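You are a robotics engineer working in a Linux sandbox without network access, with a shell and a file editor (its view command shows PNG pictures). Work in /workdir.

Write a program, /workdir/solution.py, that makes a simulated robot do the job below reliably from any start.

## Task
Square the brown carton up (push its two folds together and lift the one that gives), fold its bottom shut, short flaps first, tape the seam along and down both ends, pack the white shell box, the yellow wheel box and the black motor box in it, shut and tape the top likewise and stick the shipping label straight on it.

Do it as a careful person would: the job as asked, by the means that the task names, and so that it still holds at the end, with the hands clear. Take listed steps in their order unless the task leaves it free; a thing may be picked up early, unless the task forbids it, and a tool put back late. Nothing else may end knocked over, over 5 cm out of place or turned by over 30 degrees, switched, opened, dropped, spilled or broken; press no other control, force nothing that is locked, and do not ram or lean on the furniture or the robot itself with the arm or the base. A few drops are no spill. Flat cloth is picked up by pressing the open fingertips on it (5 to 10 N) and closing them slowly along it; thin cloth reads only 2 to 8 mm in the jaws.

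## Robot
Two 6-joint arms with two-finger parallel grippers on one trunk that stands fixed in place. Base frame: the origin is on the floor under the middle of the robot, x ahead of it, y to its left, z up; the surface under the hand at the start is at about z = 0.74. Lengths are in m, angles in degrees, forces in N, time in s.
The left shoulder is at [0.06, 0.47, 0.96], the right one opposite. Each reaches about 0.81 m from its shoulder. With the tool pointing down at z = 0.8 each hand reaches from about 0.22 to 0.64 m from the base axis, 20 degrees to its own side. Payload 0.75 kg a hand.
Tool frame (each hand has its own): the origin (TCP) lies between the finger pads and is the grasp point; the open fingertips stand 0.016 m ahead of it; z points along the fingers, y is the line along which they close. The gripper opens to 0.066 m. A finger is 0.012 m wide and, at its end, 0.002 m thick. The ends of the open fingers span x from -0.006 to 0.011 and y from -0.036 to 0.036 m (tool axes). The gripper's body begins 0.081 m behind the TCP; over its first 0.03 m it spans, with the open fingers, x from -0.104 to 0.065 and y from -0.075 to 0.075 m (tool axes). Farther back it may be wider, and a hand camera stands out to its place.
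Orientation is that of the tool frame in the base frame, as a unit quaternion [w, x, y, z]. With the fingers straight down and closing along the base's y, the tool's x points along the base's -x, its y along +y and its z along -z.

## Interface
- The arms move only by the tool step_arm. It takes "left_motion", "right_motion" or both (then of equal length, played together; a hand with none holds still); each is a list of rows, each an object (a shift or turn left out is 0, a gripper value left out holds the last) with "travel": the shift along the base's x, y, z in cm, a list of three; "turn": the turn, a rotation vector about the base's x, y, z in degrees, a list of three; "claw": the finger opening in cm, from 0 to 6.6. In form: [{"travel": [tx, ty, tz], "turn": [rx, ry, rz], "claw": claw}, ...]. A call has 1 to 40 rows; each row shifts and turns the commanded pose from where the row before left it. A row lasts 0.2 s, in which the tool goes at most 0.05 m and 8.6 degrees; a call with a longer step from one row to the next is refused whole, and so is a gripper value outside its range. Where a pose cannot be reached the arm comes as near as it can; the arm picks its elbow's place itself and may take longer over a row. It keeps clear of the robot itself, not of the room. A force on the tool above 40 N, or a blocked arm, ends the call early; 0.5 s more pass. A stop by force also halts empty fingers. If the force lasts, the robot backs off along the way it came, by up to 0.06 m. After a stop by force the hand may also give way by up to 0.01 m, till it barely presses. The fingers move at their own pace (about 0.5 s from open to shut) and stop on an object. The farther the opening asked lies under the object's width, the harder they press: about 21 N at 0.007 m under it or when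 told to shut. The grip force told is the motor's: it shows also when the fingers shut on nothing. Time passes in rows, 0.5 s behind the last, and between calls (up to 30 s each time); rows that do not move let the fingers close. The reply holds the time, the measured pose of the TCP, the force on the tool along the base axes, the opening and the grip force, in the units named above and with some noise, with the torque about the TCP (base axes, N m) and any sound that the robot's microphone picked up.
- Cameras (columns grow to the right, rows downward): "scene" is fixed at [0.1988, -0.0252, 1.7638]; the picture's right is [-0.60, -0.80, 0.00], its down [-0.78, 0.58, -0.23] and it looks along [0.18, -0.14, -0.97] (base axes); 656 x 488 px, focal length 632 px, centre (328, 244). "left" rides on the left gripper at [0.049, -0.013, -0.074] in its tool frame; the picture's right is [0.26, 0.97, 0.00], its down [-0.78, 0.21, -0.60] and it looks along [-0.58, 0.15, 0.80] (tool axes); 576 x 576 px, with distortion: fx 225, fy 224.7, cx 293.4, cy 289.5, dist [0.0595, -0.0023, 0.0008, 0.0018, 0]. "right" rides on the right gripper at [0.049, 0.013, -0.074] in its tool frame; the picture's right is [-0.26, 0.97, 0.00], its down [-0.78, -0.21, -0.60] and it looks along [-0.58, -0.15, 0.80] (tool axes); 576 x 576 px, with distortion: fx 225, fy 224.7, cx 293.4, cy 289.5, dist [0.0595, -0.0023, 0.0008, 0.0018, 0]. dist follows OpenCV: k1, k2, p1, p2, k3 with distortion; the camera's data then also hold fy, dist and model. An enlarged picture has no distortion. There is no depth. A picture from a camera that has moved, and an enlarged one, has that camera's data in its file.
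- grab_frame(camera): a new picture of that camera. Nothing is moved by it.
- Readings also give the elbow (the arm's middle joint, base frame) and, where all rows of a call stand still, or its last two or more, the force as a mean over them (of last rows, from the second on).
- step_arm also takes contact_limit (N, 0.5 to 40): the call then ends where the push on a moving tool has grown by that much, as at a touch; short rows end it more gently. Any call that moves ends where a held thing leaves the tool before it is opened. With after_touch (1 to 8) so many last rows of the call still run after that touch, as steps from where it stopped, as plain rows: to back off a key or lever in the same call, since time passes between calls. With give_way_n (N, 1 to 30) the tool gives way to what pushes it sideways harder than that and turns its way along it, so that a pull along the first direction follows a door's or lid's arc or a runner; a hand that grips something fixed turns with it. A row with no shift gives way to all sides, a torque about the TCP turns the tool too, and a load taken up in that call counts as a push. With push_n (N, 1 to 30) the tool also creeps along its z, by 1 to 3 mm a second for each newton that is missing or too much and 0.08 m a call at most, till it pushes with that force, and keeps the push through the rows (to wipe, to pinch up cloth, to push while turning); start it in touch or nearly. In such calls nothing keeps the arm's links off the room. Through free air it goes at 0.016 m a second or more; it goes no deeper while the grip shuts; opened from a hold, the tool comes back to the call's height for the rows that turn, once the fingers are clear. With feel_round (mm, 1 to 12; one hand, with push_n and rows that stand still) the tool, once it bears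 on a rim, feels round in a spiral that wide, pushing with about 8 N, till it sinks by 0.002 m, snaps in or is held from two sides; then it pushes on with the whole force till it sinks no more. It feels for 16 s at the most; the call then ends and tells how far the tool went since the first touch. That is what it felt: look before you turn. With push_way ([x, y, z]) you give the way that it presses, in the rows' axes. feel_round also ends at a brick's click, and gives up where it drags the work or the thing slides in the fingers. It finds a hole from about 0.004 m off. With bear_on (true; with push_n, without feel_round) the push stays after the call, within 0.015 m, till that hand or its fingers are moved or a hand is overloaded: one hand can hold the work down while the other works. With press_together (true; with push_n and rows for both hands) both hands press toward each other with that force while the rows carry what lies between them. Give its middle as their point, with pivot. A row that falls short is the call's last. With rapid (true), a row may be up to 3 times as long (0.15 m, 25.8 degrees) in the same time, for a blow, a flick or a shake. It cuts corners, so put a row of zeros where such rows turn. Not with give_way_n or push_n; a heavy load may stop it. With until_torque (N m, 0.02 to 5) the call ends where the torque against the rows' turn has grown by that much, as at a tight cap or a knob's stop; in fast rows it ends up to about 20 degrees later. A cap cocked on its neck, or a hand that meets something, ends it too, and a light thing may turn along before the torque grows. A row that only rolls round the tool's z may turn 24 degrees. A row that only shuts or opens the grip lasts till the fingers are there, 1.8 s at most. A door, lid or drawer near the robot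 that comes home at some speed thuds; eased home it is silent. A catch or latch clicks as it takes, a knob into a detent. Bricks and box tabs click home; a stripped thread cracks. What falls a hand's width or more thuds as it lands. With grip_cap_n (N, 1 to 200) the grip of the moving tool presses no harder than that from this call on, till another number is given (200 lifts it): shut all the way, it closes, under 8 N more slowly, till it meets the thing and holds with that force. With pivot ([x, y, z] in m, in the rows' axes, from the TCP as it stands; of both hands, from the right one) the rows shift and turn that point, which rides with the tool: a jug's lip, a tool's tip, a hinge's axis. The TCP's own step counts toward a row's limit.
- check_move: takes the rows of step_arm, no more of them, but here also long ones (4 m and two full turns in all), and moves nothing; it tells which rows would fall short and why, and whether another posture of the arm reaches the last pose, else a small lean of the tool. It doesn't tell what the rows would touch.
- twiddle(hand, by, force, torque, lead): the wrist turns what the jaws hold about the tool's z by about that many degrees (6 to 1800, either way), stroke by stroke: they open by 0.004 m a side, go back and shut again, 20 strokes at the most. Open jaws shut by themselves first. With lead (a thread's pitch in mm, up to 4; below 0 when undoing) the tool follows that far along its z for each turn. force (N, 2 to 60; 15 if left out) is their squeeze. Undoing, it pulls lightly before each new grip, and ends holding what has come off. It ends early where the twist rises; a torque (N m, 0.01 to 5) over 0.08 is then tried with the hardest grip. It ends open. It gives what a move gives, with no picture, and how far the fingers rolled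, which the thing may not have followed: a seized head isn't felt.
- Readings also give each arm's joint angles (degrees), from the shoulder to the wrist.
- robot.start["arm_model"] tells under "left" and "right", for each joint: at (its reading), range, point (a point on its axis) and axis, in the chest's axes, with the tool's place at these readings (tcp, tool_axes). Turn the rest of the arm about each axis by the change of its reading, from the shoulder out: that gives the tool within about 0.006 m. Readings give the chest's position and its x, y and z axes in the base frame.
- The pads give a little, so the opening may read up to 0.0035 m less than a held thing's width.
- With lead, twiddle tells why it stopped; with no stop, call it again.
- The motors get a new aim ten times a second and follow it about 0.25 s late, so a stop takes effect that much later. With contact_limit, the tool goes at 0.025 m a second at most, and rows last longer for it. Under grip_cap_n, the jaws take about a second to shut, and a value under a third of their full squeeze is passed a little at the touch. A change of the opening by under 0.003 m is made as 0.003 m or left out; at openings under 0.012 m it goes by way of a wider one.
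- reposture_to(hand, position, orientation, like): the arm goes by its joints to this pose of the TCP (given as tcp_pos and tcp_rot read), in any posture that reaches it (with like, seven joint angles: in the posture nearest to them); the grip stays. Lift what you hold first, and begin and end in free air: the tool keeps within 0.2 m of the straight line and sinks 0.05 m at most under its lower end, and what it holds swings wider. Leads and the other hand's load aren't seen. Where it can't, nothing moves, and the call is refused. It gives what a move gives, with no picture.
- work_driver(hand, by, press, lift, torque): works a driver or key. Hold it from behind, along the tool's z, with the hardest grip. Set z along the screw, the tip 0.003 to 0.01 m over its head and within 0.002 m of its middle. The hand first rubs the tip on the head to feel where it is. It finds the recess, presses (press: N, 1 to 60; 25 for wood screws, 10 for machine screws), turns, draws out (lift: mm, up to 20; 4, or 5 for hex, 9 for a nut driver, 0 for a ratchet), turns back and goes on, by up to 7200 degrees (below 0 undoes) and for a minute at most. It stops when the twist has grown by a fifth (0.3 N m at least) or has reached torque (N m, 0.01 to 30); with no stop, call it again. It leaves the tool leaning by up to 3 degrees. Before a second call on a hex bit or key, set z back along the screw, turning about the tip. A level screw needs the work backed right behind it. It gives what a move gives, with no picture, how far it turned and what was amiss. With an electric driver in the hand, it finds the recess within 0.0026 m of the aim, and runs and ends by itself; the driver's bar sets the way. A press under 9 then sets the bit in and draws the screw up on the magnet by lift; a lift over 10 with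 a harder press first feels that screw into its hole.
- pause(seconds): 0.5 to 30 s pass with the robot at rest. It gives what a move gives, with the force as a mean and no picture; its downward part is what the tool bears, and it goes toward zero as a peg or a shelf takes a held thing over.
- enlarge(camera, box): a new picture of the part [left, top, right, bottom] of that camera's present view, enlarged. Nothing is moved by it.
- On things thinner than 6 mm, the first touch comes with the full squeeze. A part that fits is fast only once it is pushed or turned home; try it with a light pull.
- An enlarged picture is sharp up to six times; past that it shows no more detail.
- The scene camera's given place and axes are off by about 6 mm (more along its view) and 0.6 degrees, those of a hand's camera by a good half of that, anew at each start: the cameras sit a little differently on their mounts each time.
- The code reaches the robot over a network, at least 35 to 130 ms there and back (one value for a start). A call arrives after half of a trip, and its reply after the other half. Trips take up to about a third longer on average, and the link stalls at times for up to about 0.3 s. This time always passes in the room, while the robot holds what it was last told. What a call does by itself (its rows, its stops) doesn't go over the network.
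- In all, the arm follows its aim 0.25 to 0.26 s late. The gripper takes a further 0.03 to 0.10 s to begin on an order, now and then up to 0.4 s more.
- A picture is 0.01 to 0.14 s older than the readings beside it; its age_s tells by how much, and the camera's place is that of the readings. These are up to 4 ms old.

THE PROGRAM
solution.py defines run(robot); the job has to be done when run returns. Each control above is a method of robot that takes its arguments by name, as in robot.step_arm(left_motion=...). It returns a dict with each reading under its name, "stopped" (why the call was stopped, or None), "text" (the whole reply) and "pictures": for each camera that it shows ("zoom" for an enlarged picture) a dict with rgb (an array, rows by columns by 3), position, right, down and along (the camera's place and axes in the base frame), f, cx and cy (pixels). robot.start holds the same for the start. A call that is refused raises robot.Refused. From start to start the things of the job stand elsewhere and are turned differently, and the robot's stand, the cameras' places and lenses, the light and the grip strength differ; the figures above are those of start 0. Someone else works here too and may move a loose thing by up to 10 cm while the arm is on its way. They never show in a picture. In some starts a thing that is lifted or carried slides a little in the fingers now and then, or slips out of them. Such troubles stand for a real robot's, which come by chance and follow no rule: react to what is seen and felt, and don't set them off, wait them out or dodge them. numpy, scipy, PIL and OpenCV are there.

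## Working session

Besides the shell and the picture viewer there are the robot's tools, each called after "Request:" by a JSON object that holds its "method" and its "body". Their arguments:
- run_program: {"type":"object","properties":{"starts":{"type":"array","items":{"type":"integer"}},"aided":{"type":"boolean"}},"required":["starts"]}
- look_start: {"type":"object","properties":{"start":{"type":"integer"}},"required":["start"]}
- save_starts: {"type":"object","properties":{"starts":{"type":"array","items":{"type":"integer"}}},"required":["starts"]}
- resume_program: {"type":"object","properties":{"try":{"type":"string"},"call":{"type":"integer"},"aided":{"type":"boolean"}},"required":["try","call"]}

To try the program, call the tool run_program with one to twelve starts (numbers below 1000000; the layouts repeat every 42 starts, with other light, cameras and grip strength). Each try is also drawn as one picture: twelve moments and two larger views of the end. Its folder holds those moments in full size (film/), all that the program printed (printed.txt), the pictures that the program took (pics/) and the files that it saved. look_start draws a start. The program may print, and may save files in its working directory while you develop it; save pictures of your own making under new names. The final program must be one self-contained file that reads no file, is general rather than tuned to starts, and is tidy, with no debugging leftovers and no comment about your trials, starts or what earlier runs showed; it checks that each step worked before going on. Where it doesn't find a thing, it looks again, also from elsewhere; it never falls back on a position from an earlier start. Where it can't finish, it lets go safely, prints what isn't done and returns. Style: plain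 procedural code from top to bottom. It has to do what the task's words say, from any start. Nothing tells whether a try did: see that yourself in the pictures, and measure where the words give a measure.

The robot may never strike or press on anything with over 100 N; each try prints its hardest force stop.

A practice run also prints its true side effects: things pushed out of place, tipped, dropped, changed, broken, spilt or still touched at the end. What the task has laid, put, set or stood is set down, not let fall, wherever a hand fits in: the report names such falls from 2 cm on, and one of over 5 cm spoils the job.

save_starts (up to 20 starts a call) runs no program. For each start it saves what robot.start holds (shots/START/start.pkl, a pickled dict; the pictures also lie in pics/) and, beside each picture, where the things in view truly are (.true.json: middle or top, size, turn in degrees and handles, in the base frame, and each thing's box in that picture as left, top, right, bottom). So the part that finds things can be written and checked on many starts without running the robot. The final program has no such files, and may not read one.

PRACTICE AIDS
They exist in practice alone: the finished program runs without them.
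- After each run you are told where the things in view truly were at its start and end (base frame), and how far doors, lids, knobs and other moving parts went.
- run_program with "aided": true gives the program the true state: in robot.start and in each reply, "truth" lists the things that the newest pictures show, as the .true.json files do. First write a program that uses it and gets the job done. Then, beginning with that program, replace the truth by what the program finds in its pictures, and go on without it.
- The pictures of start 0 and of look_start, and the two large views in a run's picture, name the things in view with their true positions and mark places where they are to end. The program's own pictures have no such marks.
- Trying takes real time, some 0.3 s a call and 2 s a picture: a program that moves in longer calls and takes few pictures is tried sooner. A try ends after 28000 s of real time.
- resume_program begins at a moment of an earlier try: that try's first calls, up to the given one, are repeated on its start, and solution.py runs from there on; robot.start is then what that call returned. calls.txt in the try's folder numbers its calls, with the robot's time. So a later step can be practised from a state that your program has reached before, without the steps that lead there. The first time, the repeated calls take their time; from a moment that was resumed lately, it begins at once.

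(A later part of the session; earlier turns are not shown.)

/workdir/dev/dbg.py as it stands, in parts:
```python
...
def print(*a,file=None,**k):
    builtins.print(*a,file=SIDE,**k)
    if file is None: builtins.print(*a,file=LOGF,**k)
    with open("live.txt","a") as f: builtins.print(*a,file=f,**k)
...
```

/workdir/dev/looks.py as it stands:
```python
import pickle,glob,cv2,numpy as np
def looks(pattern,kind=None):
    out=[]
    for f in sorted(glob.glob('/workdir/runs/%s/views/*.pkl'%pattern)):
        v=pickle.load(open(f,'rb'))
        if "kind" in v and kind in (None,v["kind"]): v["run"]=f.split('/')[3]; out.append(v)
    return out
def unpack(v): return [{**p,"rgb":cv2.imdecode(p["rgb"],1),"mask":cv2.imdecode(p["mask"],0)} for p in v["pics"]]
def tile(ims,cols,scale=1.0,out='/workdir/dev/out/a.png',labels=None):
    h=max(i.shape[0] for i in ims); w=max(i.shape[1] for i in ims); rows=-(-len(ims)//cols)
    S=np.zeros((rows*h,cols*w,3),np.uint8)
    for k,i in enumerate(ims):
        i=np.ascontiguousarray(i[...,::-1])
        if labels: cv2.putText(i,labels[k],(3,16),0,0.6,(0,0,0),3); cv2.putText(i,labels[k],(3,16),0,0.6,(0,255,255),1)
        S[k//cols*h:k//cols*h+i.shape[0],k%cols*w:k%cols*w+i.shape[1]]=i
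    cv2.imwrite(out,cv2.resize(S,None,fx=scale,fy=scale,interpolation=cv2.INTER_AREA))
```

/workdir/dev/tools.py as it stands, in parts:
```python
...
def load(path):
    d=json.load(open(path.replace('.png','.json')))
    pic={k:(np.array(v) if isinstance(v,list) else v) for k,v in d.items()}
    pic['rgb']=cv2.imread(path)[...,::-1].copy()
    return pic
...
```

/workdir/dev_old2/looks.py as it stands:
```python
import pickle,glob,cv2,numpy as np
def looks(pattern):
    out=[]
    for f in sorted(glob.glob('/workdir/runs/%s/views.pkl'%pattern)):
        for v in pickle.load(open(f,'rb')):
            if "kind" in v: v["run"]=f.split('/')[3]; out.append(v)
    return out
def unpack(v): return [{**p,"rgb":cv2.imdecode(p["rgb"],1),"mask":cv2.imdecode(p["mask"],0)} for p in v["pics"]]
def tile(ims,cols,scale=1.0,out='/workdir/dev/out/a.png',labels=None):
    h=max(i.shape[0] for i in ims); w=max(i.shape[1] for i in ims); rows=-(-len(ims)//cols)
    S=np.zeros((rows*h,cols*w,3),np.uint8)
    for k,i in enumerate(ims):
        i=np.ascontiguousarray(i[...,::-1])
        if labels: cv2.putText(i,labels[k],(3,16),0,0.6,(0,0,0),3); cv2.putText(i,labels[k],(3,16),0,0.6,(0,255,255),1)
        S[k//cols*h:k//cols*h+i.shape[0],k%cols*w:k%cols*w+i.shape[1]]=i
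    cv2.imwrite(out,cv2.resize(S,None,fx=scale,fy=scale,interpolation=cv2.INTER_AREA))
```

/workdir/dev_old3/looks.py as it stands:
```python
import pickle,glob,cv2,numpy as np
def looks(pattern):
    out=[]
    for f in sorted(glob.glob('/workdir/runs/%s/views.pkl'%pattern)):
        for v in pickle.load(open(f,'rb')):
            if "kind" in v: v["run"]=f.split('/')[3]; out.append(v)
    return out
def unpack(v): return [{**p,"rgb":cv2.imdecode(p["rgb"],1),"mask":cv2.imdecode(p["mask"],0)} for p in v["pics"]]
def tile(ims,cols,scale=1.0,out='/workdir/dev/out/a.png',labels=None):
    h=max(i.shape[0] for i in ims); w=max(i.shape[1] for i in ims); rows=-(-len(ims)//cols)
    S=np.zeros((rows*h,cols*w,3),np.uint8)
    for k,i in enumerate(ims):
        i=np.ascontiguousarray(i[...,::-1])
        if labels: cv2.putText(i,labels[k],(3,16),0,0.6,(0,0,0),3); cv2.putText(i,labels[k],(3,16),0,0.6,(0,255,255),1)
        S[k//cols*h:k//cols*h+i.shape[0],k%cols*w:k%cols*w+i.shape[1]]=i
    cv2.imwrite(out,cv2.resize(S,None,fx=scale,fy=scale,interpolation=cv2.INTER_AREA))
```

```bash
cd /workdir; grep -h "^145,-45,0" runs/122_start*/side.txt runs/121_start*/side.txt | cut -c1-60 | head -0; for r in runs/122_start* runs/121_start* runs/120_start*; do echo "$r: $(grep -E "^145,-4[0-9],0|stopped in|out of reach" $r/side.txt | sed -E 's/.*est \[([^]]*)\].*/[\1]/; s/.*call ([0-9]+) stopped.*/STOP\1/' | tr '\n' ' ' | cut -c1-250)"; done; cat dev/spy.py
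```

```text
runs/122_start0: [146 1 -37] STOP451 STOP496 [149 4 -33] STOP549 [147 8 -30] [148 9 -32] STOP880 STOP890 STOP900 
runs/122_start16: [145 -1 -37] STOP296 [149 -1 -26] [147 -1 -26] [147 0 -23] STOP720 STOP724 STOP770 STOP782 STOP794 
runs/122_start24: [148 6 -37] STOP240 [150 6 -24] STOP340 [149 5 -23] STOP449 [150 8 -20] STOP560 
runs/122_start32: [146 1 -42] [148 2 -39] [147 2 -41] [150 1 -39] 
runs/121_start0: STOP180 [147 4 -32] [148 5 -31] STOP559 [148 0 -31] [149 0 -32]   !! call 868 heard: thud / stopped in row 6 (right hand): the held thing left the tool; the commanded pose is now the measured one STOP870 
runs/121_start10: 
runs/121_start16: STOP193 [148 4 -35] [148 6 -34] 
runs/121_start19: [145 1 -36] 
runs/121_start24: 
runs/121_start32: 
runs/121_start33: 
runs/121_start5: [146 2 -39] [146 3 -40] 
runs/120_start29: [145 3 -36] 

TRUE_NAMES={"white":"white shell box","yellow":"yellow wheel box","black":"black motor box","feeder":"shipping label","gun":"red tape gun","label":"shipping label"}
SHIFT=np.zeros(3)
def listed(name): return any(t["name"]==name for t in S.get("truth",[]))
_note=note
def note(reply):
    _note(reply)
    if "truth" in reply and "pictures" in reply and reply["pictures"]:
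        for t in reply["truth"]: S.setdefault("seen",{})[t["name"]]={**t,"call":getattr(S["robot"],"n",0)}
    return reply
def fresh(name,calls=8):
    t=S.get("seen",{}).get(name)
    return t if t and t.get("call",0)>=S["robot"].n-calls else None
def true_carton(lying):
    d={n[13:]:fresh(n) for n in S.get("seen",{}) if n.startswith("brown carton") and "inside" not in n and fresh(n) and "centre" in fresh(n)}
    th=[180-d[k]["now"] if k=="back wall" else d[k]["now"] for k in d if k.endswith(" wall") and "now" in d[k]]
    if len(d)<4 or not th: return None
    th=np.mean(th)
    slope=np.array([cos(th),sin(th),0]); N={"left":np.cross(slope,UP),"front":np.array([0,1.,0])}; N["right"]=-N["left"]; N["back"]=-N["front"]
    O={"left":np.array([0.11,0,0]),"right":np.array([-0.11,0,0]),"front":0.075*slope,"back":-0.075*slope}
    src=[];dst=[]
    for k,t in d.items():
        side=k.split()[0] if k else "front"; o=O[side]+0.0018*N[side]
        if k.endswith("flap"):
            z=UP if "bottom" in k else -UP; o=o+0.0505*z+0.038*(z*cos(t["now"])-N[side]*sin(t["now"]))
        src.append(o); dst.append(t["centre"])
    src=np.array(src,float); dst=np.array(dst); R=Rotation.align_vectors(dst-dst.mean(0),src-src.mean(0))[0].as_matrix(); m=dst.mean(0)-R@src.mean(0)
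    if not lying: sz=np.sign(R[2,2]); sx=np.sign(R[:,0]@heading(SEAM)); sy=sx*sz
    else: sy=np.sign(R[2,1]); sz=-np.sign(R[0,2]); sx=sy*sz
    A=R*[sx,sy,sz]; end="bottom" if sz>0 else "top"; far="top" if sz>0 else "bottom"
    order=(["left","right"][::int(sx)])+(["front","back"][::int(sy)])
    flaps=np.array([d[n+" "+end+" flap"]["now"] if n+" "+end+" flap" in d else np.nan for n in order])
    fars=[d[n+" "+far+" flap"]["now"] for n in order if n+" "+far+" flap" in d]
    X=unit(level(A[:,0],0)); B=np.column_stack([X,across(X),UP]) if not lying else np.column_stack([X,UP,-across(X)])
    return dict(middle=m,axes=B,shear=th if sx*sy>0 else 180-th,flaps=flaps,far=fars,tilt=np.linalg.norm(rotvec(A@B.T)))
def ints(v,k=1): return "["+" ".join("-" if np.isnan(a) else "%d"%round(a*k) for a in v)+"]"
QUAL=[]
_accept=accept
def accept(name,x,quality):
    t=fresh(TRUE_NAMES[name],30 if S["step"]=="bearings" else 4); out="no truth"
    if t:
        c=np.array(t["handles"][0] if name=="gun" else t["centre"]); yaw=t["yaw"]+90*(name in("feeder","label"))
        out="err %s %.1f"%(ints(x[:3]-c,1e3),(x[3]-yaw+90)%180-90)+(" TILT %.0f"%t["tilt"] if t["tilt"]>3 else "")
    old=S["things"].get(name)
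    print("   %s %s %.0f q%.2f %s"%(name,ints(x[:3],1e3),x[3],quality,out),"moved "+ints(x[:3]-old["centre"],1e3) if old else "")
    return _accept(name,x,quality)
_find=find
def find(name,pics):
    log_look("thing",pics,S["things"][name],fresh(TRUE_NAMES[name]),name=name); return _find(name,pics)
_search=search
def search(name,pics=None):
    if pics is None: print("SEARCH",name)
    elif name=="feeder": log_look("survey",pics,None,dict(S.get("seen",{})))
    return _search(name,pics)
_fit_carton=fit_carton
def fit_carton(guess,pics):
    r=_fit_carton(guess,pics); QUAL.append(r[1]); return r
_find_carton=find_carton
def find_carton(guesses,pics,*a):
    QUAL.clear(); ok=_find_carton(guesses,pics,*a); c=S.get("carton",guesses[0]); t=true_carton(c["lying"])
    if len(pics)<12: log_look("carton",pics,list(guesses),t,found=ok)
    out="   %s %s %.1f th%.0f %s q%s"%(("lie" if c["lying"] else "std") if ok else "NOT FOUND",ints(c["middle"],1e3),bearing(c["axes"][:,0]),c["shear"],ints(c["flaps"]),ints(QUAL,100))
    if t: out+=" err %s %.1f %.0f %s"%(ints(c["middle"]-t["middle"],1e3),bearing(c["axes"][:,0])-bearing(t["axes"][:,0]),c["shear"]-t["shear"],ints(c["flaps"]-t["flaps"]))+(" TILT %.0f"%t["tilt"] if t["tilt"]>3 else ""); S["true_carton"]=t
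    print(out); return ok
_tape_seen=tape_seen
def tape_seen(pics):
    r=_tape_seen(pics); log_look("tape",pics,None,None); print("   tape",ints(S["contrast"],100),r); return r
_refit=refit
def refit(*a):
    r=_refit(*a); S["quality"]=r[1]; return r
_sight=sight
LASTPIC=[None]
def sight(camera):
    LASTPIC[0]=_sight(camera); return LASTPIC[0]
_see_gun=see_gun
def see_gun():
    before=S["gun"]; r=_see_gun(); log_look("held",LASTPIC[:],before,fresh("red tape gun",1),pose=pose("right"),seen=S["gun"])
    if "frame" in S and fresh("red tape gun",1): print("     seen",ints(roller_place(*S["frame"]),1e3),"true",ints(truth_roller(False)[0],1e3),file=SIDE)
    if not r: print("   GUN NOT SEEN q%.2f"%S["quality"])
    return r
def truth_roller(zoom=True):
    rim,X=S["frame"]
    if zoom: zoom_at("scene",rim+roller_place(rim,X)[0]*X,0.36)
    p,R=pose("right"); t=fresh("red tape gun",1); tc=true_carton(False) or S.get("true_carton")
    if not t or not tc: return np.full(3,np.nan),S["carton"],np.full(3,np.nan)
    c=np.array(t["centre"]); hh=np.array(t["handles"][0]); d=unit(c-hh); w=unit(np.cross(d,-R[:,1])); u=rot(w,-10.7)@d
    return (hh+np.column_stack([u,np.cross(w,u),w])@ROLLER-tc["middle"]-0.0505*UP)@tc["axes"],tc,w@tc["axes"]
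def gl(tag):
    if not globals().get("ZOOM"):
        rim,X=S["frame"]; print("%-11s"%tag,S["robot"].n,"est",ints(roller_place(rim,X),1e3),"o%.1f"%(1e3*opening("right")),"M",ints([np.dot(S["last"]["right_torque"],across(X))],100)," ".join(S["heard"]-{"heard"}),file=SIDE); return
    rim,X=S["frame"]; r,tc,w=truth_roller(); L=np.column_stack([X,across(X),UP]); G=S["gun"][1]
    print("%-11s"%tag,S["robot"].n,"est",ints(roller_place(rim,X),1e3),"true",ints(r,1e3),"o%.1f"%(1e3*opening("right")),"M",ints([np.dot(S["last"]["right_torque"],L[:,1])],100),"c",ints((tc["middle"]+0.0505*UP-rim)@tc["axes"],1e3)," ".join(S["heard"]-{"heard"}),file=None if globals().get("GL") else SIDE)
def peek(tag,cams=("scene",),lying=False):
    """dev: a picture for the truth, and one line of state"""
    for c in cams: LASTPIC[0]=_raw_view(c)
    S["seen"]={n:t for n,t in S.get("seen",{}).items() if t.get("call",0)>S["robot"].n-len(cams)}
    t=true_carton(lying); out="%-8s %d "%(tag,S["robot"].n)+" ".join("%s e%s F%s o%.0f g%.0f"%(h[0],ints(miss(h),1e3),ints(force(h)),opening(h)*1e3,S["last"][h+"_gripper_force"]) for h in HANDS)
    if t: out+=" | %s %.1f th%.0f %s"%(ints(t["middle"],1e3),bearing(t["axes"][:,0]),t["shear"],ints(t["flaps"]))+(" TILT %.0f"%t["tilt"] if t["tilt"]>2 else "")
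    print(out)
def peek2(tag,cams=("scene","right")):
    """as peek, in the carton's axes"""
    for c in cams: _raw_view(c)
    S["seen"]={n:t for n,t in S.get("seen",{}).items() if t.get("call",0)>S["robot"].n-len(cams)}; A=S["carton"]["axes"]
    t=true_carton(False) if cams else None; out="%-7s"%tag+" ".join("%s e%s F%s g%.0f"%(h[0],ints(miss(h)@A,1e3),ints(force(h)@A),S["last"][h+"_gripper_force"]) for h in HANDS)
    if t: out+=" | %s %.1f th%.0f %s"%(ints((t["middle"]-S["carton"]["middle"])@A,1e3),bearing(t["axes"][:,0])-bearing(A[:,0]),t["shear"],ints(t["flaps"]))+(" TILT %.0f"%t["tilt"] if t["tilt"]>2 else "")
    print(out)grep: runs/121_start10/side.txt: No such file or directory
grep: runs/121_start32/side.txt: No such file or directory
grep: runs/121_start33/side.txt: No such file or directory
```

```bash
cd /workdir; cat dev/kin.py; grep -n -A14 "def exerting\|def pushing" dev/*.py | cut -d- -f3- | head -60; grep -A12 "^#* *340\b\|call 340" runs/122_start24/texts.txt | head -40 | cut -c1-260
```

```text
SHOULDER = {"left": np.array([0.06, 0.47, 0.96]), "right": np.array([0.06, -0.47, 0.96])}
UPPER_ARM, UPPER_BEND, FOREARM, HAND_LENGTH = 0.3059, 11.15, 0.3, 0.1997
FRICTION = np.array([0.18, 0.8, 0.45, 0.21, 0.28, 0.2])  # degrees by which each joint trails its command
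YIELD = np.array([0.25, 0.22, 0.3, 1.3, 0.55, 5.5])  # degrees by which each joint gives per N m
RANGES = np.array([[-175, 175], [-104, 70], [2, 178], [-175, 175], [-105, 126], [-175, 175]], float)


def solve_arm(hand, p, R, flip=False):
    """The six joint angles for a tool pose, or None where the wrist is out of reach."""
    side = 1 if hand == "right" else -1
    d = np.asarray(p) - HAND_LENGTH * R[:, 2] - SHOULDER[hand]
    span = np.linalg.norm(d)
    if not 0.05 < span < UPPER_ARM + FOREARM - 1e-4:
        return None
    pan = math.degrees(math.atan2(d[1], d[0]))
    rise = math.degrees(math.asin(d[2] / span))
    upper = rise + math.degrees(math.acos((UPPER_ARM ** 2 + span ** 2 - FOREARM ** 2) / (2 * UPPER_ARM * span)))
    fore = rise - math.degrees(math.acos((FOREARM ** 2 + span ** 2 - UPPER_ARM ** 2) / (2 * FOREARM * span)))
    lean = 90 - UPPER_BEND - upper
    M = (rot(UP, pan) @ rot([0, 1, 0], -fore)).T @ R
    bend = math.degrees(math.acos(np.clip(M[0, 2], -1, 1)))
    roll = math.degrees(math.atan2(M[1, 2], -M[2, 2]))
    if flip:
        bend, roll = -bend, roll - math.copysign(180, roll)
    N = (rot([1, 0, 0], roll) @ rot([0, 1, 0], bend)).T @ M
    twist = math.degrees(math.atan2(N[2, 1], N[1, 1]))
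    return np.array([side * pan, lean, 90 - fore - lean, side * roll, bend, side * twist])


def within_reach(hand, p, R, span=0.585):
    """The place, drawn in toward the shoulder where it would stretch the arm too far."""
    wrist = p - HAND_LENGTH * R[:, 2] - SHOULDER[hand]
    return p - unit(wrist) * max(0.0, np.linalg.norm(wrist) - span)


def arm_pose(hand, q):
    side = 1 if hand == "right" else -1
    pan = side * q[0]
    upper, fore = math.radians(90 - UPPER_BEND - q[1]), math.radians(90 - q[1] - q[2])
    out = UPPER_ARM * math.cos(upper) + FOREARM * math.cos(fore)
    up = UPPER_ARM * math.sin(upper) + FOREARM * math.sin(fore)
    R = (rot(UP, pan) @ rot([0, 1, 0], -math.degrees(fore)) @ rot([1, 0, 0], side * q[3]) @ rot([0, 1, 0], q[4])
         @ rot([1, 0, 0], side * q[5]) @ rot([0, 1, 0], 90))
    return SHOULDER[hand] + out * heading(pan) + up * UP + HAND_LENGTH * R[:, 2], R


def exerting(hand, p, R, *loads):
    """The pose to aim at, so that the soft arm stands at this one while it exerts forces at points (tool axes)."""
    q = solve_arm(hand, p, R, flipped(hand))
    if q is None:
        return p, R
    torques = np.zeros(6)
    for joint, step in enumerate(np.eye(6) * 0.01):
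        moved, turned = arm_pose(hand, q + step)
        torques[joint] = sum(push @ (moved - p + (turned - R) @ point) for push, point in loads) / math.radians(0.01)
    return arm_pose(hand, q + YIELD * torques)
dev/flat.py:12:def pushing(hand, tip, R, push, aside=0.0):
    """The pose to aim at, so that a fingertip stands at a point and exerts a force there."""
    point = TIP + [0, aside, 0]
    return exerting(hand, tip - R @ point, R, (np.asarray(push, float), point))


def drag(*points):
    """Slides the flat carton by a fingertip pressed on it."""
    R = slant(45, 12)
    points = [level(point, TABLE + 0.012) for point in points]
    travel({"right": (points[0] + 0.02 * UP - R @ TIP, R, 0.0)}, 0.88)
    way = [pushing("right", two, R, 2.8 * unit(two - one) - 7 * UP) for one, two in zip(points, points[1:])]
    follow({"right": [pushing("right", points[0], R, -7 * UP)] + way}, speed=0.06)
    go("right", *pushing("right", points[-1] + 0.03 * UP, R, 0 * UP))


dev/kin.py:49:def exerting(hand, p, R, *loads):
    """The pose to aim at, so that the soft arm stands at this one while it exerts forces at points (tool axes)."""
    q = solve_arm(hand, p, R, flipped(hand))
    if q is None:
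        return p, R
    torques = np.zeros(6)
    for joint, step in enumerate(np.eye(6) * 0.01):
        moved, turned = arm_pose(hand, q + step)
        torques[joint] = sum(push @ (moved - p + (turned - R) @ point) for push, point in loads) / math.radians(0.01)
    return arm_pose(hand, q + YIELD * torques)
```

```bash
cd /workdir; grep -n "stopped" runs/122_start24/texts.txt | head -3 | cut -c1-200; n=$(grep -n "stopped" runs/122_start24/texts.txt | head -1 | cut -d: -f1); sed -n "$((n-1)),$((n+3))p" runs/122_start24/texts.txt | cut -c1-900; cat dev/dbg.py; grep -n "reposture" dev/{cal,close,flat,flip,pack,label,boxes,look,job}.py
```

```text
4118:stopped in row 1 (right hand): the arm was blocked; the commanded pose is now the measured one
6036:stopped in row 2 (right hand): the force on the tool passed its limit at 40 N (the readings are from after the stop); the commanded pose is now the measured one
8073:stopped in row 2 (right hand): the arm was blocked; the commanded pose is now the measured one
stops so far: 1
stopped in row 1 (right hand): the arm was blocked; the commanded pose is now the measured one
--- 241 step_arm
t: 446.5
left_tcp_pos: [0.3325, -0.1055, 0.9382]

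np.set_printoptions(precision=3, suppress=True, linewidth=200)
CAM_IN_TOOL = {"left": (np.array([0.049, -0.013, -0.074]), np.array([[0.26, 0.97, 0], [-0.78, 0.21, -0.6], [-0.58, 0.15, 0.8]])),
               "right": (np.array([0.049, 0.013, -0.074]), np.array([[-0.26, 0.97, 0], [-0.78, -0.21, -0.6], [-0.58, -0.15, 0.8]]))}


def dbg_cam(camera):
    if camera == "scene":
        if "scene_cam" not in S:
            pics = S["robot"].start.get("pictures", {})
            S["scene_cam"] = pics["scene"] if "scene" in pics else picture("scene")
        return S["scene_cam"], (656, 488)
    p, R = pose(camera)
    c, A = CAM_IN_TOOL[camera]
    return dict(position=p + R @ c, right=R @ A[0], down=R @ A[1], along=R @ A[2], f=225., cx=293., cy=289., dist=[.0595, -.0023, 0, 0, 0]), (576, 576)


def zoom_at(camera, point, size):
    pic, (w, h) = dbg_cam(camera)
    c = project(pic, point)
    half = size / 2 * pic["f"] / np.dot(np.asarray(point) - pic["position"], pic["along"])
    hx, hy = min(half * w / h, w / 2), min(half, h / 2)
    c = np.clip(c, [hx, hy], [w - hx, h - hy])
    box = [int(c[0] - hx), int(c[1] - hy), int(c[0] + hx), int(c[1] + hy)]
    return note(S["robot"].enlarge(camera=camera, box=box))["pictures"]["zoom"]


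SHIFT=np.array([-0.005,0,0])
def T(name):
    for t in S.get("truth", []):
        if t["name"] == name:
            t=dict(t)
            for k in ("centre","handles","pivot"):
                if k in t: t[k]=np.array(t[k])+SHIFT
            S.setdefault("seen", {})[name] = t
            return t
    return S.get("seen", {}).get(name)


def show(tag="", hands=HANDS):
    out = "%-14s t=%.1f" % (tag, S["last"]["t"])
    for h in hands:
        p, R = pose(h)
        a, A = S["aim"][h]
        out += " | %s p=%s e=%s r=%s F=%s o=%.4f" % (h[0], p, np.round((p - a) * 1000).astype(int), np.round(rotvec(R @ A.T), 1), np.round(force(h), 1), opening(h))
    print(out, S["last"]["stopped"] or "")


def carton_state(tag=""):
    out = []
    for t in S.get("truth", []):
        n = t["name"]
        if n == "brown carton":
            out.insert(0, "c=%s yaw=%s tilt=%s" % (t["centre"], t["yaw"], t["tilt"]))
        elif n.startswith("brown carton") and "now" in t:
            w = n.split()[2:]
            out.append("%s=%.1f" % ("".join(x[0] for x in w[:2]) if w[1] != "wall" else w[0][0] + "W", t["now"]))
    print("   ", tag, " ".join(out[:1] + sorted(out[1:])))


def sd(x): return math.sin(math.radians(x))
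def cd(x): return math.cos(math.radians(x))
def P(name): return np.array(T("brown carton " + name)["centre"])
def A_(name):
    t = T("brown carton " + name)
    return t["now"] if t else None


import pickle, glob, copy, os, sys
LOG = []


class Counted:
    def __init__(self, robot):
        self._r = robot
        self.start = robot.start
        self.Refused = robot.Refused
        self.n = 0

    def snap(self):
        if "last" in S and "aim" in S:
            keep = {k: v for k, v in S.items() if k not in ("robot", "last", "truth", "scene_cam", "seen")}
            LOG.append((self.n, S["last"]["t"], np.r_[S["last"]["left_tcp_pos"], S["last"]["right_tcp_pos"]], pickle.dumps(keep)))

    def __getattr__(self, name):
        f = getattr(self._r, name)
        def call(**kw):
            self.snap()
            r = f(**kw)
            self.n += 1
            text = r.get("text", "") if isinstance(r, dict) else str(r)
            open("texts.txt", "a").write("--- %d %s\n%s\n" % (self.n, name, text))
            if name not in ("grab_frame", "enlarge", "check_move"):
                odd = [l for l in text.splitlines() if not l.startswith(("t:", "left_", "right_", "chest", "truth", "stops so", "left joints", "right joints","heard: rip"))]
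                if odd:
                    print("  !! call", self.n, " / ".join(odd)[:220])
            return r
        return call


def mark(name):
    print("## MARK", name, "call", S["robot"].n, "t=%.1f" % S["last"]["t"])


def run(robot):
    r = Counted(robot)
    begin(r)
    t = robot.start["t"]
    if t > 0.5:
        here = np.r_[robot.start["left_tcp_pos"], robot.start["right_tcp_pos"]]
        best = None
        for f in glob.glob("/workdir/runs/*/aims.pkl"):
            for n, tt, pp, keep in pickle.load(open(f, "rb")):
                d = abs(tt - t) + 100 * np.linalg.norm(pp - here)
                if best is None or d < best[0] - 1e-9 or (d < best[0] + 1e-9 and f == best[3]):
                    best = (d, n, keep, f)
        if best and best[0] < 1.0:
            old = pickle.loads(best[2])
            if "told" not in old:
                old["told"] = old.pop("aim")
            S.update(old)
            for t in S.get("things",{}).values():
                if "axes" not in t: t["axes"]=rot(UP,t["yaw"])
            if "errors" not in old:
                S["errors"]=pickle.load(open("/workdir/dev/out/cal31.pkl","rb"))[1]
                for h in HANDS:
                    q=solve_arm(h,*S["aim"][h],flipped(h)); S["aim"][h]=arm_pose(h,q+S["errors"][h][6:])
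                    if S["bent"][h] is not None: S["bent"][h]=S["bent"][h]+S["errors"][h][6:]
            r.n = globals().get("RESUME", best[1])
            print("restored", best[3][14:17], "call", best[1])
        else:
            print("no saved aim")
    try:
        body()
    except Exception:
        import traceback; print(traceback.format_exc())
    finally:
        r.snap()
        pickle.dump(LOG, open("aims.pkl", "wb"))
        print("## END call", r.n)
        open("log.txt","w").write(LOGF.getvalue()); open("side.txt","w").write(SIDE.getvalue())
        builtins.print("\n".join(LOGF.getvalue().splitlines()[-globals().get("TAIL",3):]))


def tube():
    """Standing carton from the truth: middle of the footprint, long-wall direction a, b, wall angle."""
    c = T("brown carton")
    a = rot(UP, c["yaw"])[:, 0]
    b = np.cross(UP, a)
    th = 90.0
    for t in S["truth"]:
        if t["name"].endswith(" wall") and "now" in t:
            th = 180 - t["now"] if "back" in t["name"] else t["now"]
    m = np.array(c["centre"]) + 0.0018 * b + 0.075 * (a * cd(th) + b * sd(th))
    m[2] = 0.0
    return m, a, b, th


def st(t,hands=HANDS):
    print("%-9s"%t," ".join("%s e=%s F=%s"%(h[0],(miss(h)*1000).round().astype(int),force(h).round().astype(int)) for h in hands),end="")
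    c=T("brown carton")
    if c is None: print(); return
    out=["c=%.3f,%.3f,%.3f y=%.0f t=%.0f"%(*c["centre"],c["yaw"],c["tilt"])]
    for n in FLAPS_SHOWN:
        f=T("brown carton "+n)
        if f and "now" in f and any(t["name"]==f["name"] for t in S["truth"]): out.append("%s=%.0f"%("".join(w[0] for w in n.split()[:2]),f["now"]))
    print(" |"," ".join(out))
FLAPS_SHOWN=["left wall","left bottom flap","right bottom flap","front bottom flap","back bottom flap"]

def see(name):
    for cam in ("scene","right","left",None):
        if any(t["name"]==name for t in S.get("truth",[])): return True
        if cam: raw_view(cam)
    return False

VIEWS=[]
_raw_view=raw_view
def log_look(kind,pics,guess,true,**more):
    pics=[{**{k:v for k,v in p.items() if k!="edges"},"rgb":cv2.imencode(".png",p["rgb"])[1],"mask":cv2.imencode(".png",p["mask"])[1]} for p in pics]
    os.makedirs("views",exist_ok=True); VIEWS.append(0)
    pickle.dump(dict(kind=kind,call=S["robot"].n,step=S.get("step"),pics=pics,guess=guess,true=true,truth=S.get("truth"),things=S.get("things"),carton=S.get("carton"),
        poses={h:(*pose(h),opening(h)) for h in HANDS},**more),open("views/%03d.pkl"%len(VIEWS),"wb"))
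import builtins,io
SIDE=io.StringIO()
def print(*a,file=None,**k):
    builtins.print(*a,file=SIDE,**k)
    if file is None: builtins.print(*a,file=LOGF,**k)
    with open("live.txt","a") as f: builtins.print(*a,file=f,**k)
LOGF=io.StringIO()
dev/job.py:7:        reposture(hand, *REST[hand])
```

```bash
cd /workdir; cat dev/close.py dev/flip.py dev/label.py
```

```text
LENGTH, WIDTH = 0.1118, 0.0768  # from the carton's middle to its end walls and to its side walls


def fingertip(tip, R, side, width):
    """The tool pose that puts the tip of the finger on the given side at a point."""
    outward = R[:, 1] * np.sign(R[:, 1] @ side)
    return np.asarray(tip) - 0.016 * R[:, 2] - (width / 2 + 0.001) * outward, R, width


def leaning(out, tilt, camera):
    """Fingers one behind the other along out, the hand leaning outward, its camera on the given side."""
    z = -out * math.sin(math.radians(tilt)) - UP * math.cos(math.radians(tilt))
    R = tool_axes(z, out)
    return R if R[:, 0] @ camera > 0 else tool_axes(z, -out)


def flap_way(hinge, out, R, width, angles, radius=0.058, lead=0.006):
    """Poses in which the outer finger's pad folds a flap in by these angles."""
    way = []
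    for angle in angles:
        s, c = math.sin(math.radians(angle)), math.cos(math.radians(angle))
        depth = lead * np.clip(angle / 25, 0, 1) - 0.002
        way.append(fingertip(hinge + radius * (UP * c - out * s) - depth * (UP * s + out * c), R, out, width))
    return way


def lifted(place, by):
    return (place[0] + by, *place[1:])


def crease_short_flaps(rim, seam):
    """Folds both short flaps in at once, so that their pushes cancel; they spring back halfway."""
    out = {"left": -seam, "right": seam}
    R = {hand: leaning(out[hand], tilt, -across(out[hand])) for hand, tilt in (("left", 36), ("right", 20))}

    def way(hand, *angles):
        return flap_way(rim + LENGTH * out[hand] + 0.01 * across(out[hand]) - 0.004 * UP, out[hand], R[hand], 0.04, angles)

    travel({hand: lifted(way(hand, -14)[0], 0.035 * UP) for hand in HANDS}, rim[2] + 0.13)
    follow({hand: way(hand, -14, 0, 15, 30, 45, 60, 75, 90, 100) for hand in HANDS}, speed=0.08)
    settle(*HANDS)
    untrim(*HANDS)
    follow({hand: [lifted(place, 0.004 * UP) for place in way(hand, 80, 60, 45)]
            + [lifted(way(hand, 45)[0], 0.05 * UP + 0.02 * out[hand])] for hand in HANDS})


def straddling(hand, rim, seam, angle, gap, aside, roll, width=0.066):
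    """One fingertip on this hand's short flap, at that flap's angle; the other outside a long flap."""
    inward = seam if hand == "left" else -seam
    radius = np.interp(angle, [65, 90], [0.036, 0.024])
    reach, height = radius * sin(angle) - gap * cos(angle), radius * cos(angle) + gap * sin(angle)
    tip = rim + (reach - LENGTH) * inward + aside * across(inward) + height * UP
    return fingertip(tip, slant(bearing(inward), 50, roll), -UP, width)


def catch_short_flaps(rim, seam):
    """Holds the short flaps down and rolls the hands, so that their other fingers bring the long flaps in over them."""
    def ways(*stages):
        return {hand: [straddling(hand, rim, seam, *stage) for stage in stages] for hand in HANDS}

    swing({hand: lifted(way[0], 0.03 * UP) for hand, way in ways((50, 0.06, 0.037, 15)).items()})
    follow(ways((50, 0.03, 0.037, 15), (50, 0.008, 0.025, 15), (65, 0, 0.024, 18)), speed=0.1)
    lead(ways((80, 0.002, 0.024, 22), (90, 0.003, 0.024, 30), (90, 0.002, 0.024, 38)), gain=0.8 * UP, speed=0.08)
    rolls = ((0.001, 48), (0, 58), (-0.002, 68), (-0.004, 77), (-0.006, 84), (-0.008, 85, 0.058), (-0.009, 85, 0.053))
    return lead(ways(*[(90, gap, 0.024, *roll) for gap, *roll in rolls]), gain=0.4, speed=0.05, spin=25)


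def draw_out(hand, rim, seam):
    inward = seam if hand == "left" else -seam
    place = straddling(hand, rim, seam, 90, 0.007, 0.022, 68)
    untrim(hand)
    if hand == "right":
        S["trim"]["left"] = S["trim"]["left"] * [0.2, 0.2, 1] - 0.004 * UP
        follow({"right": [place], "left": [S["aim"]["left"]]})
    away = fingertip(rim - 0.128 * inward + 0.022 * across(inward) + 0.1 * UP, slant(bearing(inward), 25, 68), -UP, 0.066)
    follow({hand: [place, lifted(place, 0.03 * UP - 0.055 * inward), away]}, speed=0.1)


def fold_long_flap(hand, rim, seam):
    """Folds the long flap on this hand's side down, and goes on pressing it."""
    out = across(seam) if hand == "left" else -across(seam)
    R, shifted, width, sink = {"left": (slant(bearing(seam) - 50, 42), -0.03, 0.066, 0.04),
                               "right": (slant(bearing(seam) + 130, 38), 0.0, 0.004, 0.015)}[hand]

    def at(angle, gap=0.0):
        tip = (rim + shifted * seam + WIDTH * out + 0.002 * UP + 0.056 * (UP * cos(angle) - out * sin(angle))
               + (gap + 0.002) * (out * cos(angle) + UP * sin(angle)))
        return fingertip(tip, R, out, width)

    swing({hand: lifted(at(20, 0.025), 0.05 * UP)})
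    follow({hand: [at(20, 0.02), at(20, 0.005)]})
    stopped = lead({hand: [at(angle) for angle in (30, 45, 60, 75, 90)]}, speed=0.06, gain=0.6)
    S["trim"][hand] = -sink * UP
    return stopped or follow({hand: [at(90)]})


def clasping(axle, seam, gap=0.0, squeeze=0.0, roll=0.0, lift=0.5):
    """Both hands with the tips of their shut fingers on the carton's end walls, leaning toward the robot by roll."""
    return {hand: pushing(hand, axle + (0.115 + gap) * out, rot(seam, roll) @ leaning(out, 43, across(seam)), lift * UP - squeeze * out)
            for hand, out in zip(HANDS, (-seam, seam))}


def both(*stages):
    return {hand: [stage[hand] for stage in stages] for hand in HANDS}


def clasp(axle, seam, roll=0.0):
    travel({hand: (*place, 0.0) for hand, place in clasping(axle + 0.02 * UP, seam, 0.03, 0, roll).items()}, 1.02)
    swing(clasping(axle, seam, 0.012, 0, roll))
    follow(both(clasping(axle, seam, 0, 3, roll), clasping(axle, seam, 0, 10, roll)), speed=0.04)


def unclasp(axle, seam):
    follow(both(clasping(axle, seam), clasping(axle, seam, 0.02), clasping(axle + 0.1 * UP, seam, 0.03)))


def lay_over(middle, seam, goal):
    """Lifts the carton and tilts it away from the robot, then rolls it over its lowest edge onto its side."""
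    turned = heading(SEAM)
    axle = level(middle - 0.025 * across(seam), TABLE + 0.148)

    def stage(onward, height, lift):
        return clasping(level(goal + onward * across(turned), TABLE + height), turned, 0, 10, 0, lift)

    clasp(axle, seam, 40)
    follow(both(clasping(axle + 0.02 * UP, seam, 0, 10, 32), stage(-0.06, 0.195, 0.5)), speed=0.03, spin=15)
    follow(both(stage(-0.06, 0.178, -1), stage(-0.02, 0.174, -1.5), stage(0.018, 0.16, -1.5), stage(0.025, 0.13, -1), stage(0.022, 0.102, 0)),
           speed=0.03)
    unclasp(level(goal + 0.022 * across(turned), TABLE + 0.104), turned)


PINCH = 0.011  # how much of the label's length the fingers take


def take_label(label):
    """Pinches the end of the label that stands out of the feeder, and peels it off."""
    ahead = label["axes"][:, 0]
    R = pitched(25, ahead)
    p = label["centre"] - (LABEL[0] / 2 - PINCH) * ahead - R @ TIP
    reach("left", p - 0.025 * ahead, R)
    go("left", p, speed=0.05)
    settle("left")
    grip("left", 0.0)
    follow({"left": [(p - back * ahead + up * UP, R) for back, up in ((0.003, 0.012), (0.012, 0.03), (0.025, 0.05), (0.04, 0.07))]},
           speed=0.03)


def lay_label(middle, seam, askew):
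    """Lowers the hanging label onto the carton, far end first, and lets go once the other hand holds it down."""
    def at(x, z, pitch):
        R = pitched(pitch, rot(UP, -askew) @ seam)
        return middle + x * seam + z * UP - R @ TIP, R

    travel({"left": at(-0.022, 0.07, 25)}, middle[2] + 0.09)
    lead({"left": [at(-0.022, 0.045, 25), at(-0.028, 0.03, 27), at(-0.033, 0.015, 32), at(-0.035, 0.005, 36)]}, speed=0.03)
    travel({"right": (*dabbing(middle, seam, 0.02, 0, 0.03), 0.0)}, middle[2] + 0.1)
    follow({"right": [dabbing(middle, seam, 0.02, 0, 0.003), dabbing(middle, seam, 0.02, 0)]}, speed=0.04)
    grip("left", 0.008)
    follow({"left": [at(-0.052, 0.011, 36), at(-0.08, 0.06, 30)]}, speed=0.04)


def dabbing(middle, seam, x, aside, up=0.0):
    """The right hand with its fingertips over the label, or pressing on it."""
    R = slant(bearing(-seam) - 25, 25)
    return pushing("right", middle + x * seam + aside * across(seam) + (up + 0.002) * UP, R, (0 if up else -5) * UP)


def press_label(middle, seam):
    """Presses the label down all over; a stroke would drag the light carton along."""
    spots = [(x, aside) for aside in (0, 0.019, -0.019) for x in np.linspace(0.038, -0.038, 7)]
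    travel({"right": (*dabbing(middle, seam, *spots[0], 0.03), 0.0)}, middle[2] + 0.1)
    follow({"right": [dabbing(middle, seam, *spot, up) for spot in spots for up in (0.012, 0.004, 0, 0, 0, 0.012, 0.012)]})
```

```bash
cd /workdir; for r in 122_start0 122_start16 121_start5 121_start19; do echo == $r; awk '/^-120,12,8/{f=1} /MARK down/{if(f){exit}} f' runs/$r/side.txt | cut -c1-70; done; grep -m3 "right_gripper_force" runs/122_start32/texts.txt | head -1; for r in 122_start0 122_start16 122_start24 122_start32 121_start5 121_start19; do echo $r $(grep "right_gripper_force" runs/$r/texts.txt | awk '{print $2}' | sort -n | tail -40 | head -1); done
```

```text
== 122_start0
-120,12,8   269 est [-126 -1 4] o22.0 M [23] rip
-78
-130,-4,0   270 est [-128 8 5] o21.7 M [48] 
     seen [-126 8 -1] true [-130 8 -4]
-128,-4,0   272 est [-126 1 1] o21.7 M [45] 
     seen [-126 2 1] true [-129 -1 -2]
-128,-4,0   274 est [-127 2 -2] o21.7 M [42] 
-125,-8,4   275 est [-122 3 -8] o21.7 M [43] 
-125,-12,5  276 est [-121 4 -9] o22.0 M [45] 
-125,-15,6  277 est [-121 4 -10] o22.0 M [48] 
-125,-18,7  278 est [-119 5 -13] o22.0 M [60] rip
-125,-22,7  279 est [-119 5 -16] o22.0 M [56] 
-125,-26,7  280 est [-119 4 -21] o22.0 M [56] 
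-125,-29,7  281 est [-119 4 -24] o22.0 M [58] 
-125,-32,7  282 est [-119 3 -27] o22.0 M [49] 
-125,-36,7  283 est [-119 3 -29] o22.0 M [56] rip
-125,-40,7  284 est [-118 3 -34] o22.0 M [53] 
-125,-43,7  285 est [-119 3 -38] o22.0 M [43] 
-125,-46,7  286 est [-118 3 -41] o22.0 M [50] 
-125,-50,7  287 est [-118 3 -44] o22.0 M [42] 
== 122_start16
-120,12,8   246 est [-129 -3 3] o21.7 M [29] rip
-78
-130,-4,0   247 est [-131 6 4] o21.7 M [45] 
     seen [-131 7 4] true [-134 5 1]
-128,-4,0   249 est [-127 1 -7] o21.7 M [29] 
     seen [-127 1 -7] true [-130 -2 -10]
-128,-4,0   251 est [-128 0 -6] o21.7 M [44] 
-125,-8,4   252 est [-123 2 -8] o22.0 M [41] 
-125,-12,5  253 est [-122 2 -10] o22.0 M [37] 
-125,-15,6  254 est [-122 2 -10] o22.0 M [47] rip
-125,-18,6  255 est [-121 2 -13] o22.0 M [49] 
-125,-22,6  256 est [-121 2 -14] o22.0 M [46] 
-125,-26,6  257 est [-121 3 -17] o22.0 M [39] 
-125,-29,6  258 est [-121 3 -21] o22.0 M [40] 
-125,-32,6  259 est [-121 3 -25] o22.0 M [41] 
-125,-36,6  260 est [-121 3 -28] o22.0 M [37] 
-125,-40,6  261 est [-121 3 -32] o22.0 M [37] 
-125,-43,7  262 est [-121 4 -34] o22.0 M [49] rip
-125,-46,7  263 est [-121 3 -37] o22.0 M [48] 
-125,-50,7  264 est [-120 3 -42] o22.0 M [47] 
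== 121_start5
-120,12,8   265 est [-126 -3 1] true [-132 -1 3] o21.8 M [24] c [-5 2 
-130,-4,0   267 est [-130 4 2] true [-135 4 -3] o21.8 M [45] c [-5 2 -
-128,-4,0   270 est [-128 1 -1] true [-132 1 -6] o21.8 M [46] c [-5 2 
-128,-4,0   273 est [-128 0 -4] true [-132 1 -6] o21.8 M [39] c [-5 2 
-125,-8,4   275 est [-122 2 -7] true [-126 1 -10] o21.8 M [36] c [-5 2
-125,-12,5  277 est [-121 2 -9] true [-126 -1 -13] o21.9 M [37] c [-5 
-125,-15,6  279 est [-120 3 -12] true [-126 -4 -18] o21.9 M [43] c [-5
-125,-18,7  281 est [-119 3 -14] true [-126 -3 -21] o21.9 M [43] c [-5
-125,-22,8  283 est [-119 4 -17] true [-126 -4 -24] o21.9 M [43] c [-5
-125,-26,8  285 est [-119 4 -22] true [-126 -4 -29] o21.9 M [54] c [-5
-125,-29,8  287 est [-119 4 -24] true [-126 -4 -31] o21.9 M [49] c [-5
-125,-32,8  289 est [-119 3 -28] true [-126 -3 -34] o21.9 M [44] c [-5
-125,-36,8  291 est [-119 3 -31] true [-126 -4 -37] o21.9 M [48] c [-5
-125,-40,8  293 est [-119 3 -34] true [-125 -3 -41] o21.9 M [47] c [-5
-125,-43,8  295 est [-119 3 -38] true [-126 -5 -45] o21.9 M [47] c [-5
-125,-46,8  297 est [-119 3 -42] true [-125 -5 -48] o21.9 M [46] c [-5
-125,-50,8  299 est [-119 3 -45] true [-125 -3 -52] o21.9 M [40] c [-5
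-125,-54,8  301 est [-119 3 -49] true [-125 -5 -55] o21.9 M [46] c [-5
== 121_start19
-120,12,8   284 est [-127 -3 3] true [-133 -5 5] o21.9 M [23] c [4 0 2
-130,-4,0   286 est [-131 6 4] true [-137 3 -1] o21.9 M [46] c [4 0 2]
-128,-4,0   289 est [-128 1 -4] true [-133 -1 -11] o21.9 M [19] c [4 0
-128,-4,0   292 est [-128 1 -5] true [-133 -3 -8] o21.9 M [43] c [4 0 
-125,-8,4   294 est [-120 2 -9] true [-127 -2 -12] o21.9 M [32] c [4 0
-125,-12,4  296 est [-120 1 -10] true [-126 -3 -12] o21.9 M [35] c [4 
-125,-15,4  298 est [-120 1 -12] true [-126 -3 -14] o21.9 M [29] c [4 
-125,-18,4  300 est [-120 1 -14] true [-125 -2 -15] o21.9 M [30] c [4 
-125,-22,4  302 est [-120 2 -16] true [-127 -3 -20] o21.9 M [27] c [4 
-125,-26,4  304 est [-120 1 -19] true [-127 -3 -23] o21.9 M [27] c [4 
-125,-29,4  306 est [-120 1 -23] true [-126 -2 -26] o21.9 M [24] c [4 
-125,-32,4  308 est [-120 1 -26] true [-126 -2 -29] o21.9 M [26] c [4 
-125,-36,5  310 est [-120 2 -29] true [-126 -4 -33] o21.9 M [32] c [4 
-125,-40,6  312 est [-119 3 -32] true [-126 -4 -37] o21.9 M [36] c [4 
-125,-43,7  314 est [-118 2 -36] true [-125 -8 -42] o22.2 M [54] c [4 
-125,-46,8  316 est [-118 2 -39] true [-126 -10 -46] o22.2 M [43] c [4
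-125,-50,9  318 est [-117 4 -41] true [-126 -10 -51] o22.2 M [43] c [4
-125,-54,9  320 est [-116 3 -44] true [-126 -10 -55] o22.2 M [40] c [4
right_gripper_force: 0.2
122_start0 21.2
122_start16 27.0
122_start24 23.1
122_start32 21.2
121_start5 32.8
121_start19 19.8
```

```bash
cd /workdir; ls runs/122_start32 runs/122_start32/film | head -40; cat dev/pt.py; python3 - <<'E'
import glob,pickle
for f in sorted(glob.glob('runs/122_start32/views/*.pkl')):
    d=pickle.load(open(f,'rb'))
    if 225<d['call']<310: print(f[-7:-4],d['kind'],d['call'],len(d['pics']),end=' | ')
E
```

```text
runs/122_start32:
aims.pkl
calls.txt
film
film.png
live.txt
log.txt
pics
printed.txt
side.txt
solution.py
texts.txt
views

runs/122_start32/film:
00_0s.png
01_24s.png
02_114s.png
03_145s.png
04_211s.png
05_273s.png
06_379s.png
07_473s.png
08_657s.png
09_811s.png
10_1054s.png
11_1056s.png
import sys,time,pickle; sys.path.insert(0,'/workdir/dev')
exec("".join(open('/workdir/dev/%s.py'%p).read() for p in "core kin plan close cal look fit boxes flat shapes find tape flip pack label".split()))
from looks import *
np.set_printoptions(precision=3,suppress=True,linewidth=200)
def draw(pic,shape,x,up=2,colour=(0,255,0)):
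    im=cv2.resize(pic["rgb"],None,fx=up,fy=up,interpolation=cv2.INTER_CUBIC)
    px=traced(shape,np.array(x,float),np.ones(len(x))*1e-3,pic)[0]+0.5
    for u,v in px: cv2.circle(im,(int(round((u*up-0.5)*16)),int(round((v*up-0.5)*16))),12,colour,-1,cv2.LINE_AA,4)
    return im
def numbers(c): return np.r_[c["middle"]-c["axes"][2,1]*0.075*sin(c["shear"])*UP,bearing(c["axes"][:,0]),c["shear"],np.nan_to_num(c["flaps"])]

def ints(v,k=1): return "["+" ".join("-" if np.isnan(a) else "%d"%round(a*k) for a in v)+"]"
017 held 227 1 | 018 held 230 1 | 019 held 232 1 | 020 held 234 1 | 021 held 241 1 | 022 held 249 1 | 023 held 251 1 | 024 held 253 1 | 025 held 257 1 | 026 held 259 1 | 027 held 261 1 | 028 held 264 1 | 029 held 267 1 | 030 held 269 1 | 031 held 285 1 | 032 thing 298 1 | 033 carton 303 2 | 034 tape 308 4 | 
```

```bash
cd /workdir; cat dev/looks.py; python3 - <<'E'
exec(open('/workdir/dev/pt.py').read())
ims=[]
for n in (30,31,32,34):
    d=pickle.load(open('runs/122_start32/views/%03d.pkl'%n,'rb'))
    for p in d['pics'][-2:] if n==34 else d['pics']:
        ims.append(cv2.resize(cv2.imdecode(p['rgb'],1),(576,576)))
ims.append(ims[-1]*0)
cv2.imwrite('dev/out/a.png',np.vstack([np.hstack(ims[:3]),np.hstack(ims[3:6])])[:,:,::-1])
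E
```

```text
import pickle,glob,cv2,numpy as np
def looks(pattern,kind=None):
    out=[]
    for f in sorted(glob.glob('/workdir/runs/%s/views/*.pkl'%pattern)):
        v=pickle.load(open(f,'rb'))
        if "kind" in v and kind in (None,v["kind"]): v["run"]=f.split('/')[3]; out.append(v)
    return out
def unpack(v): return [{**p,"rgb":cv2.imdecode(p["rgb"],1),"mask":cv2.imdecode(p["mask"],0)} for p in v["pics"]]
def tile(ims,cols,scale=1.0,out='/workdir/dev/out/a.png',labels=None):
    h=max(i.shape[0] for i in ims); w=max(i.shape[1] for i in ims); rows=-(-len(ims)//cols)
    S=np.zeros((rows*h,cols*w,3),np.uint8)
    for k,i in enumerate(ims):
        i=np.ascontiguousarray(i[...,::-1])
        if labels: cv2.putText(i,labels[k],(3,16),0,0.6,(0,0,0),3); cv2.putText(i,labels[k],(3,16),0,0.6,(0,255,255),1)
        S[k//cols*h:k//cols*h+i.shape[0],k%cols*w:k%cols*w+i.shape[1]]=i
    cv2.imwrite(out,cv2.resize(S,None,fx=scale,fy=scale,interpolation=cv2.INTER_AREA))
```

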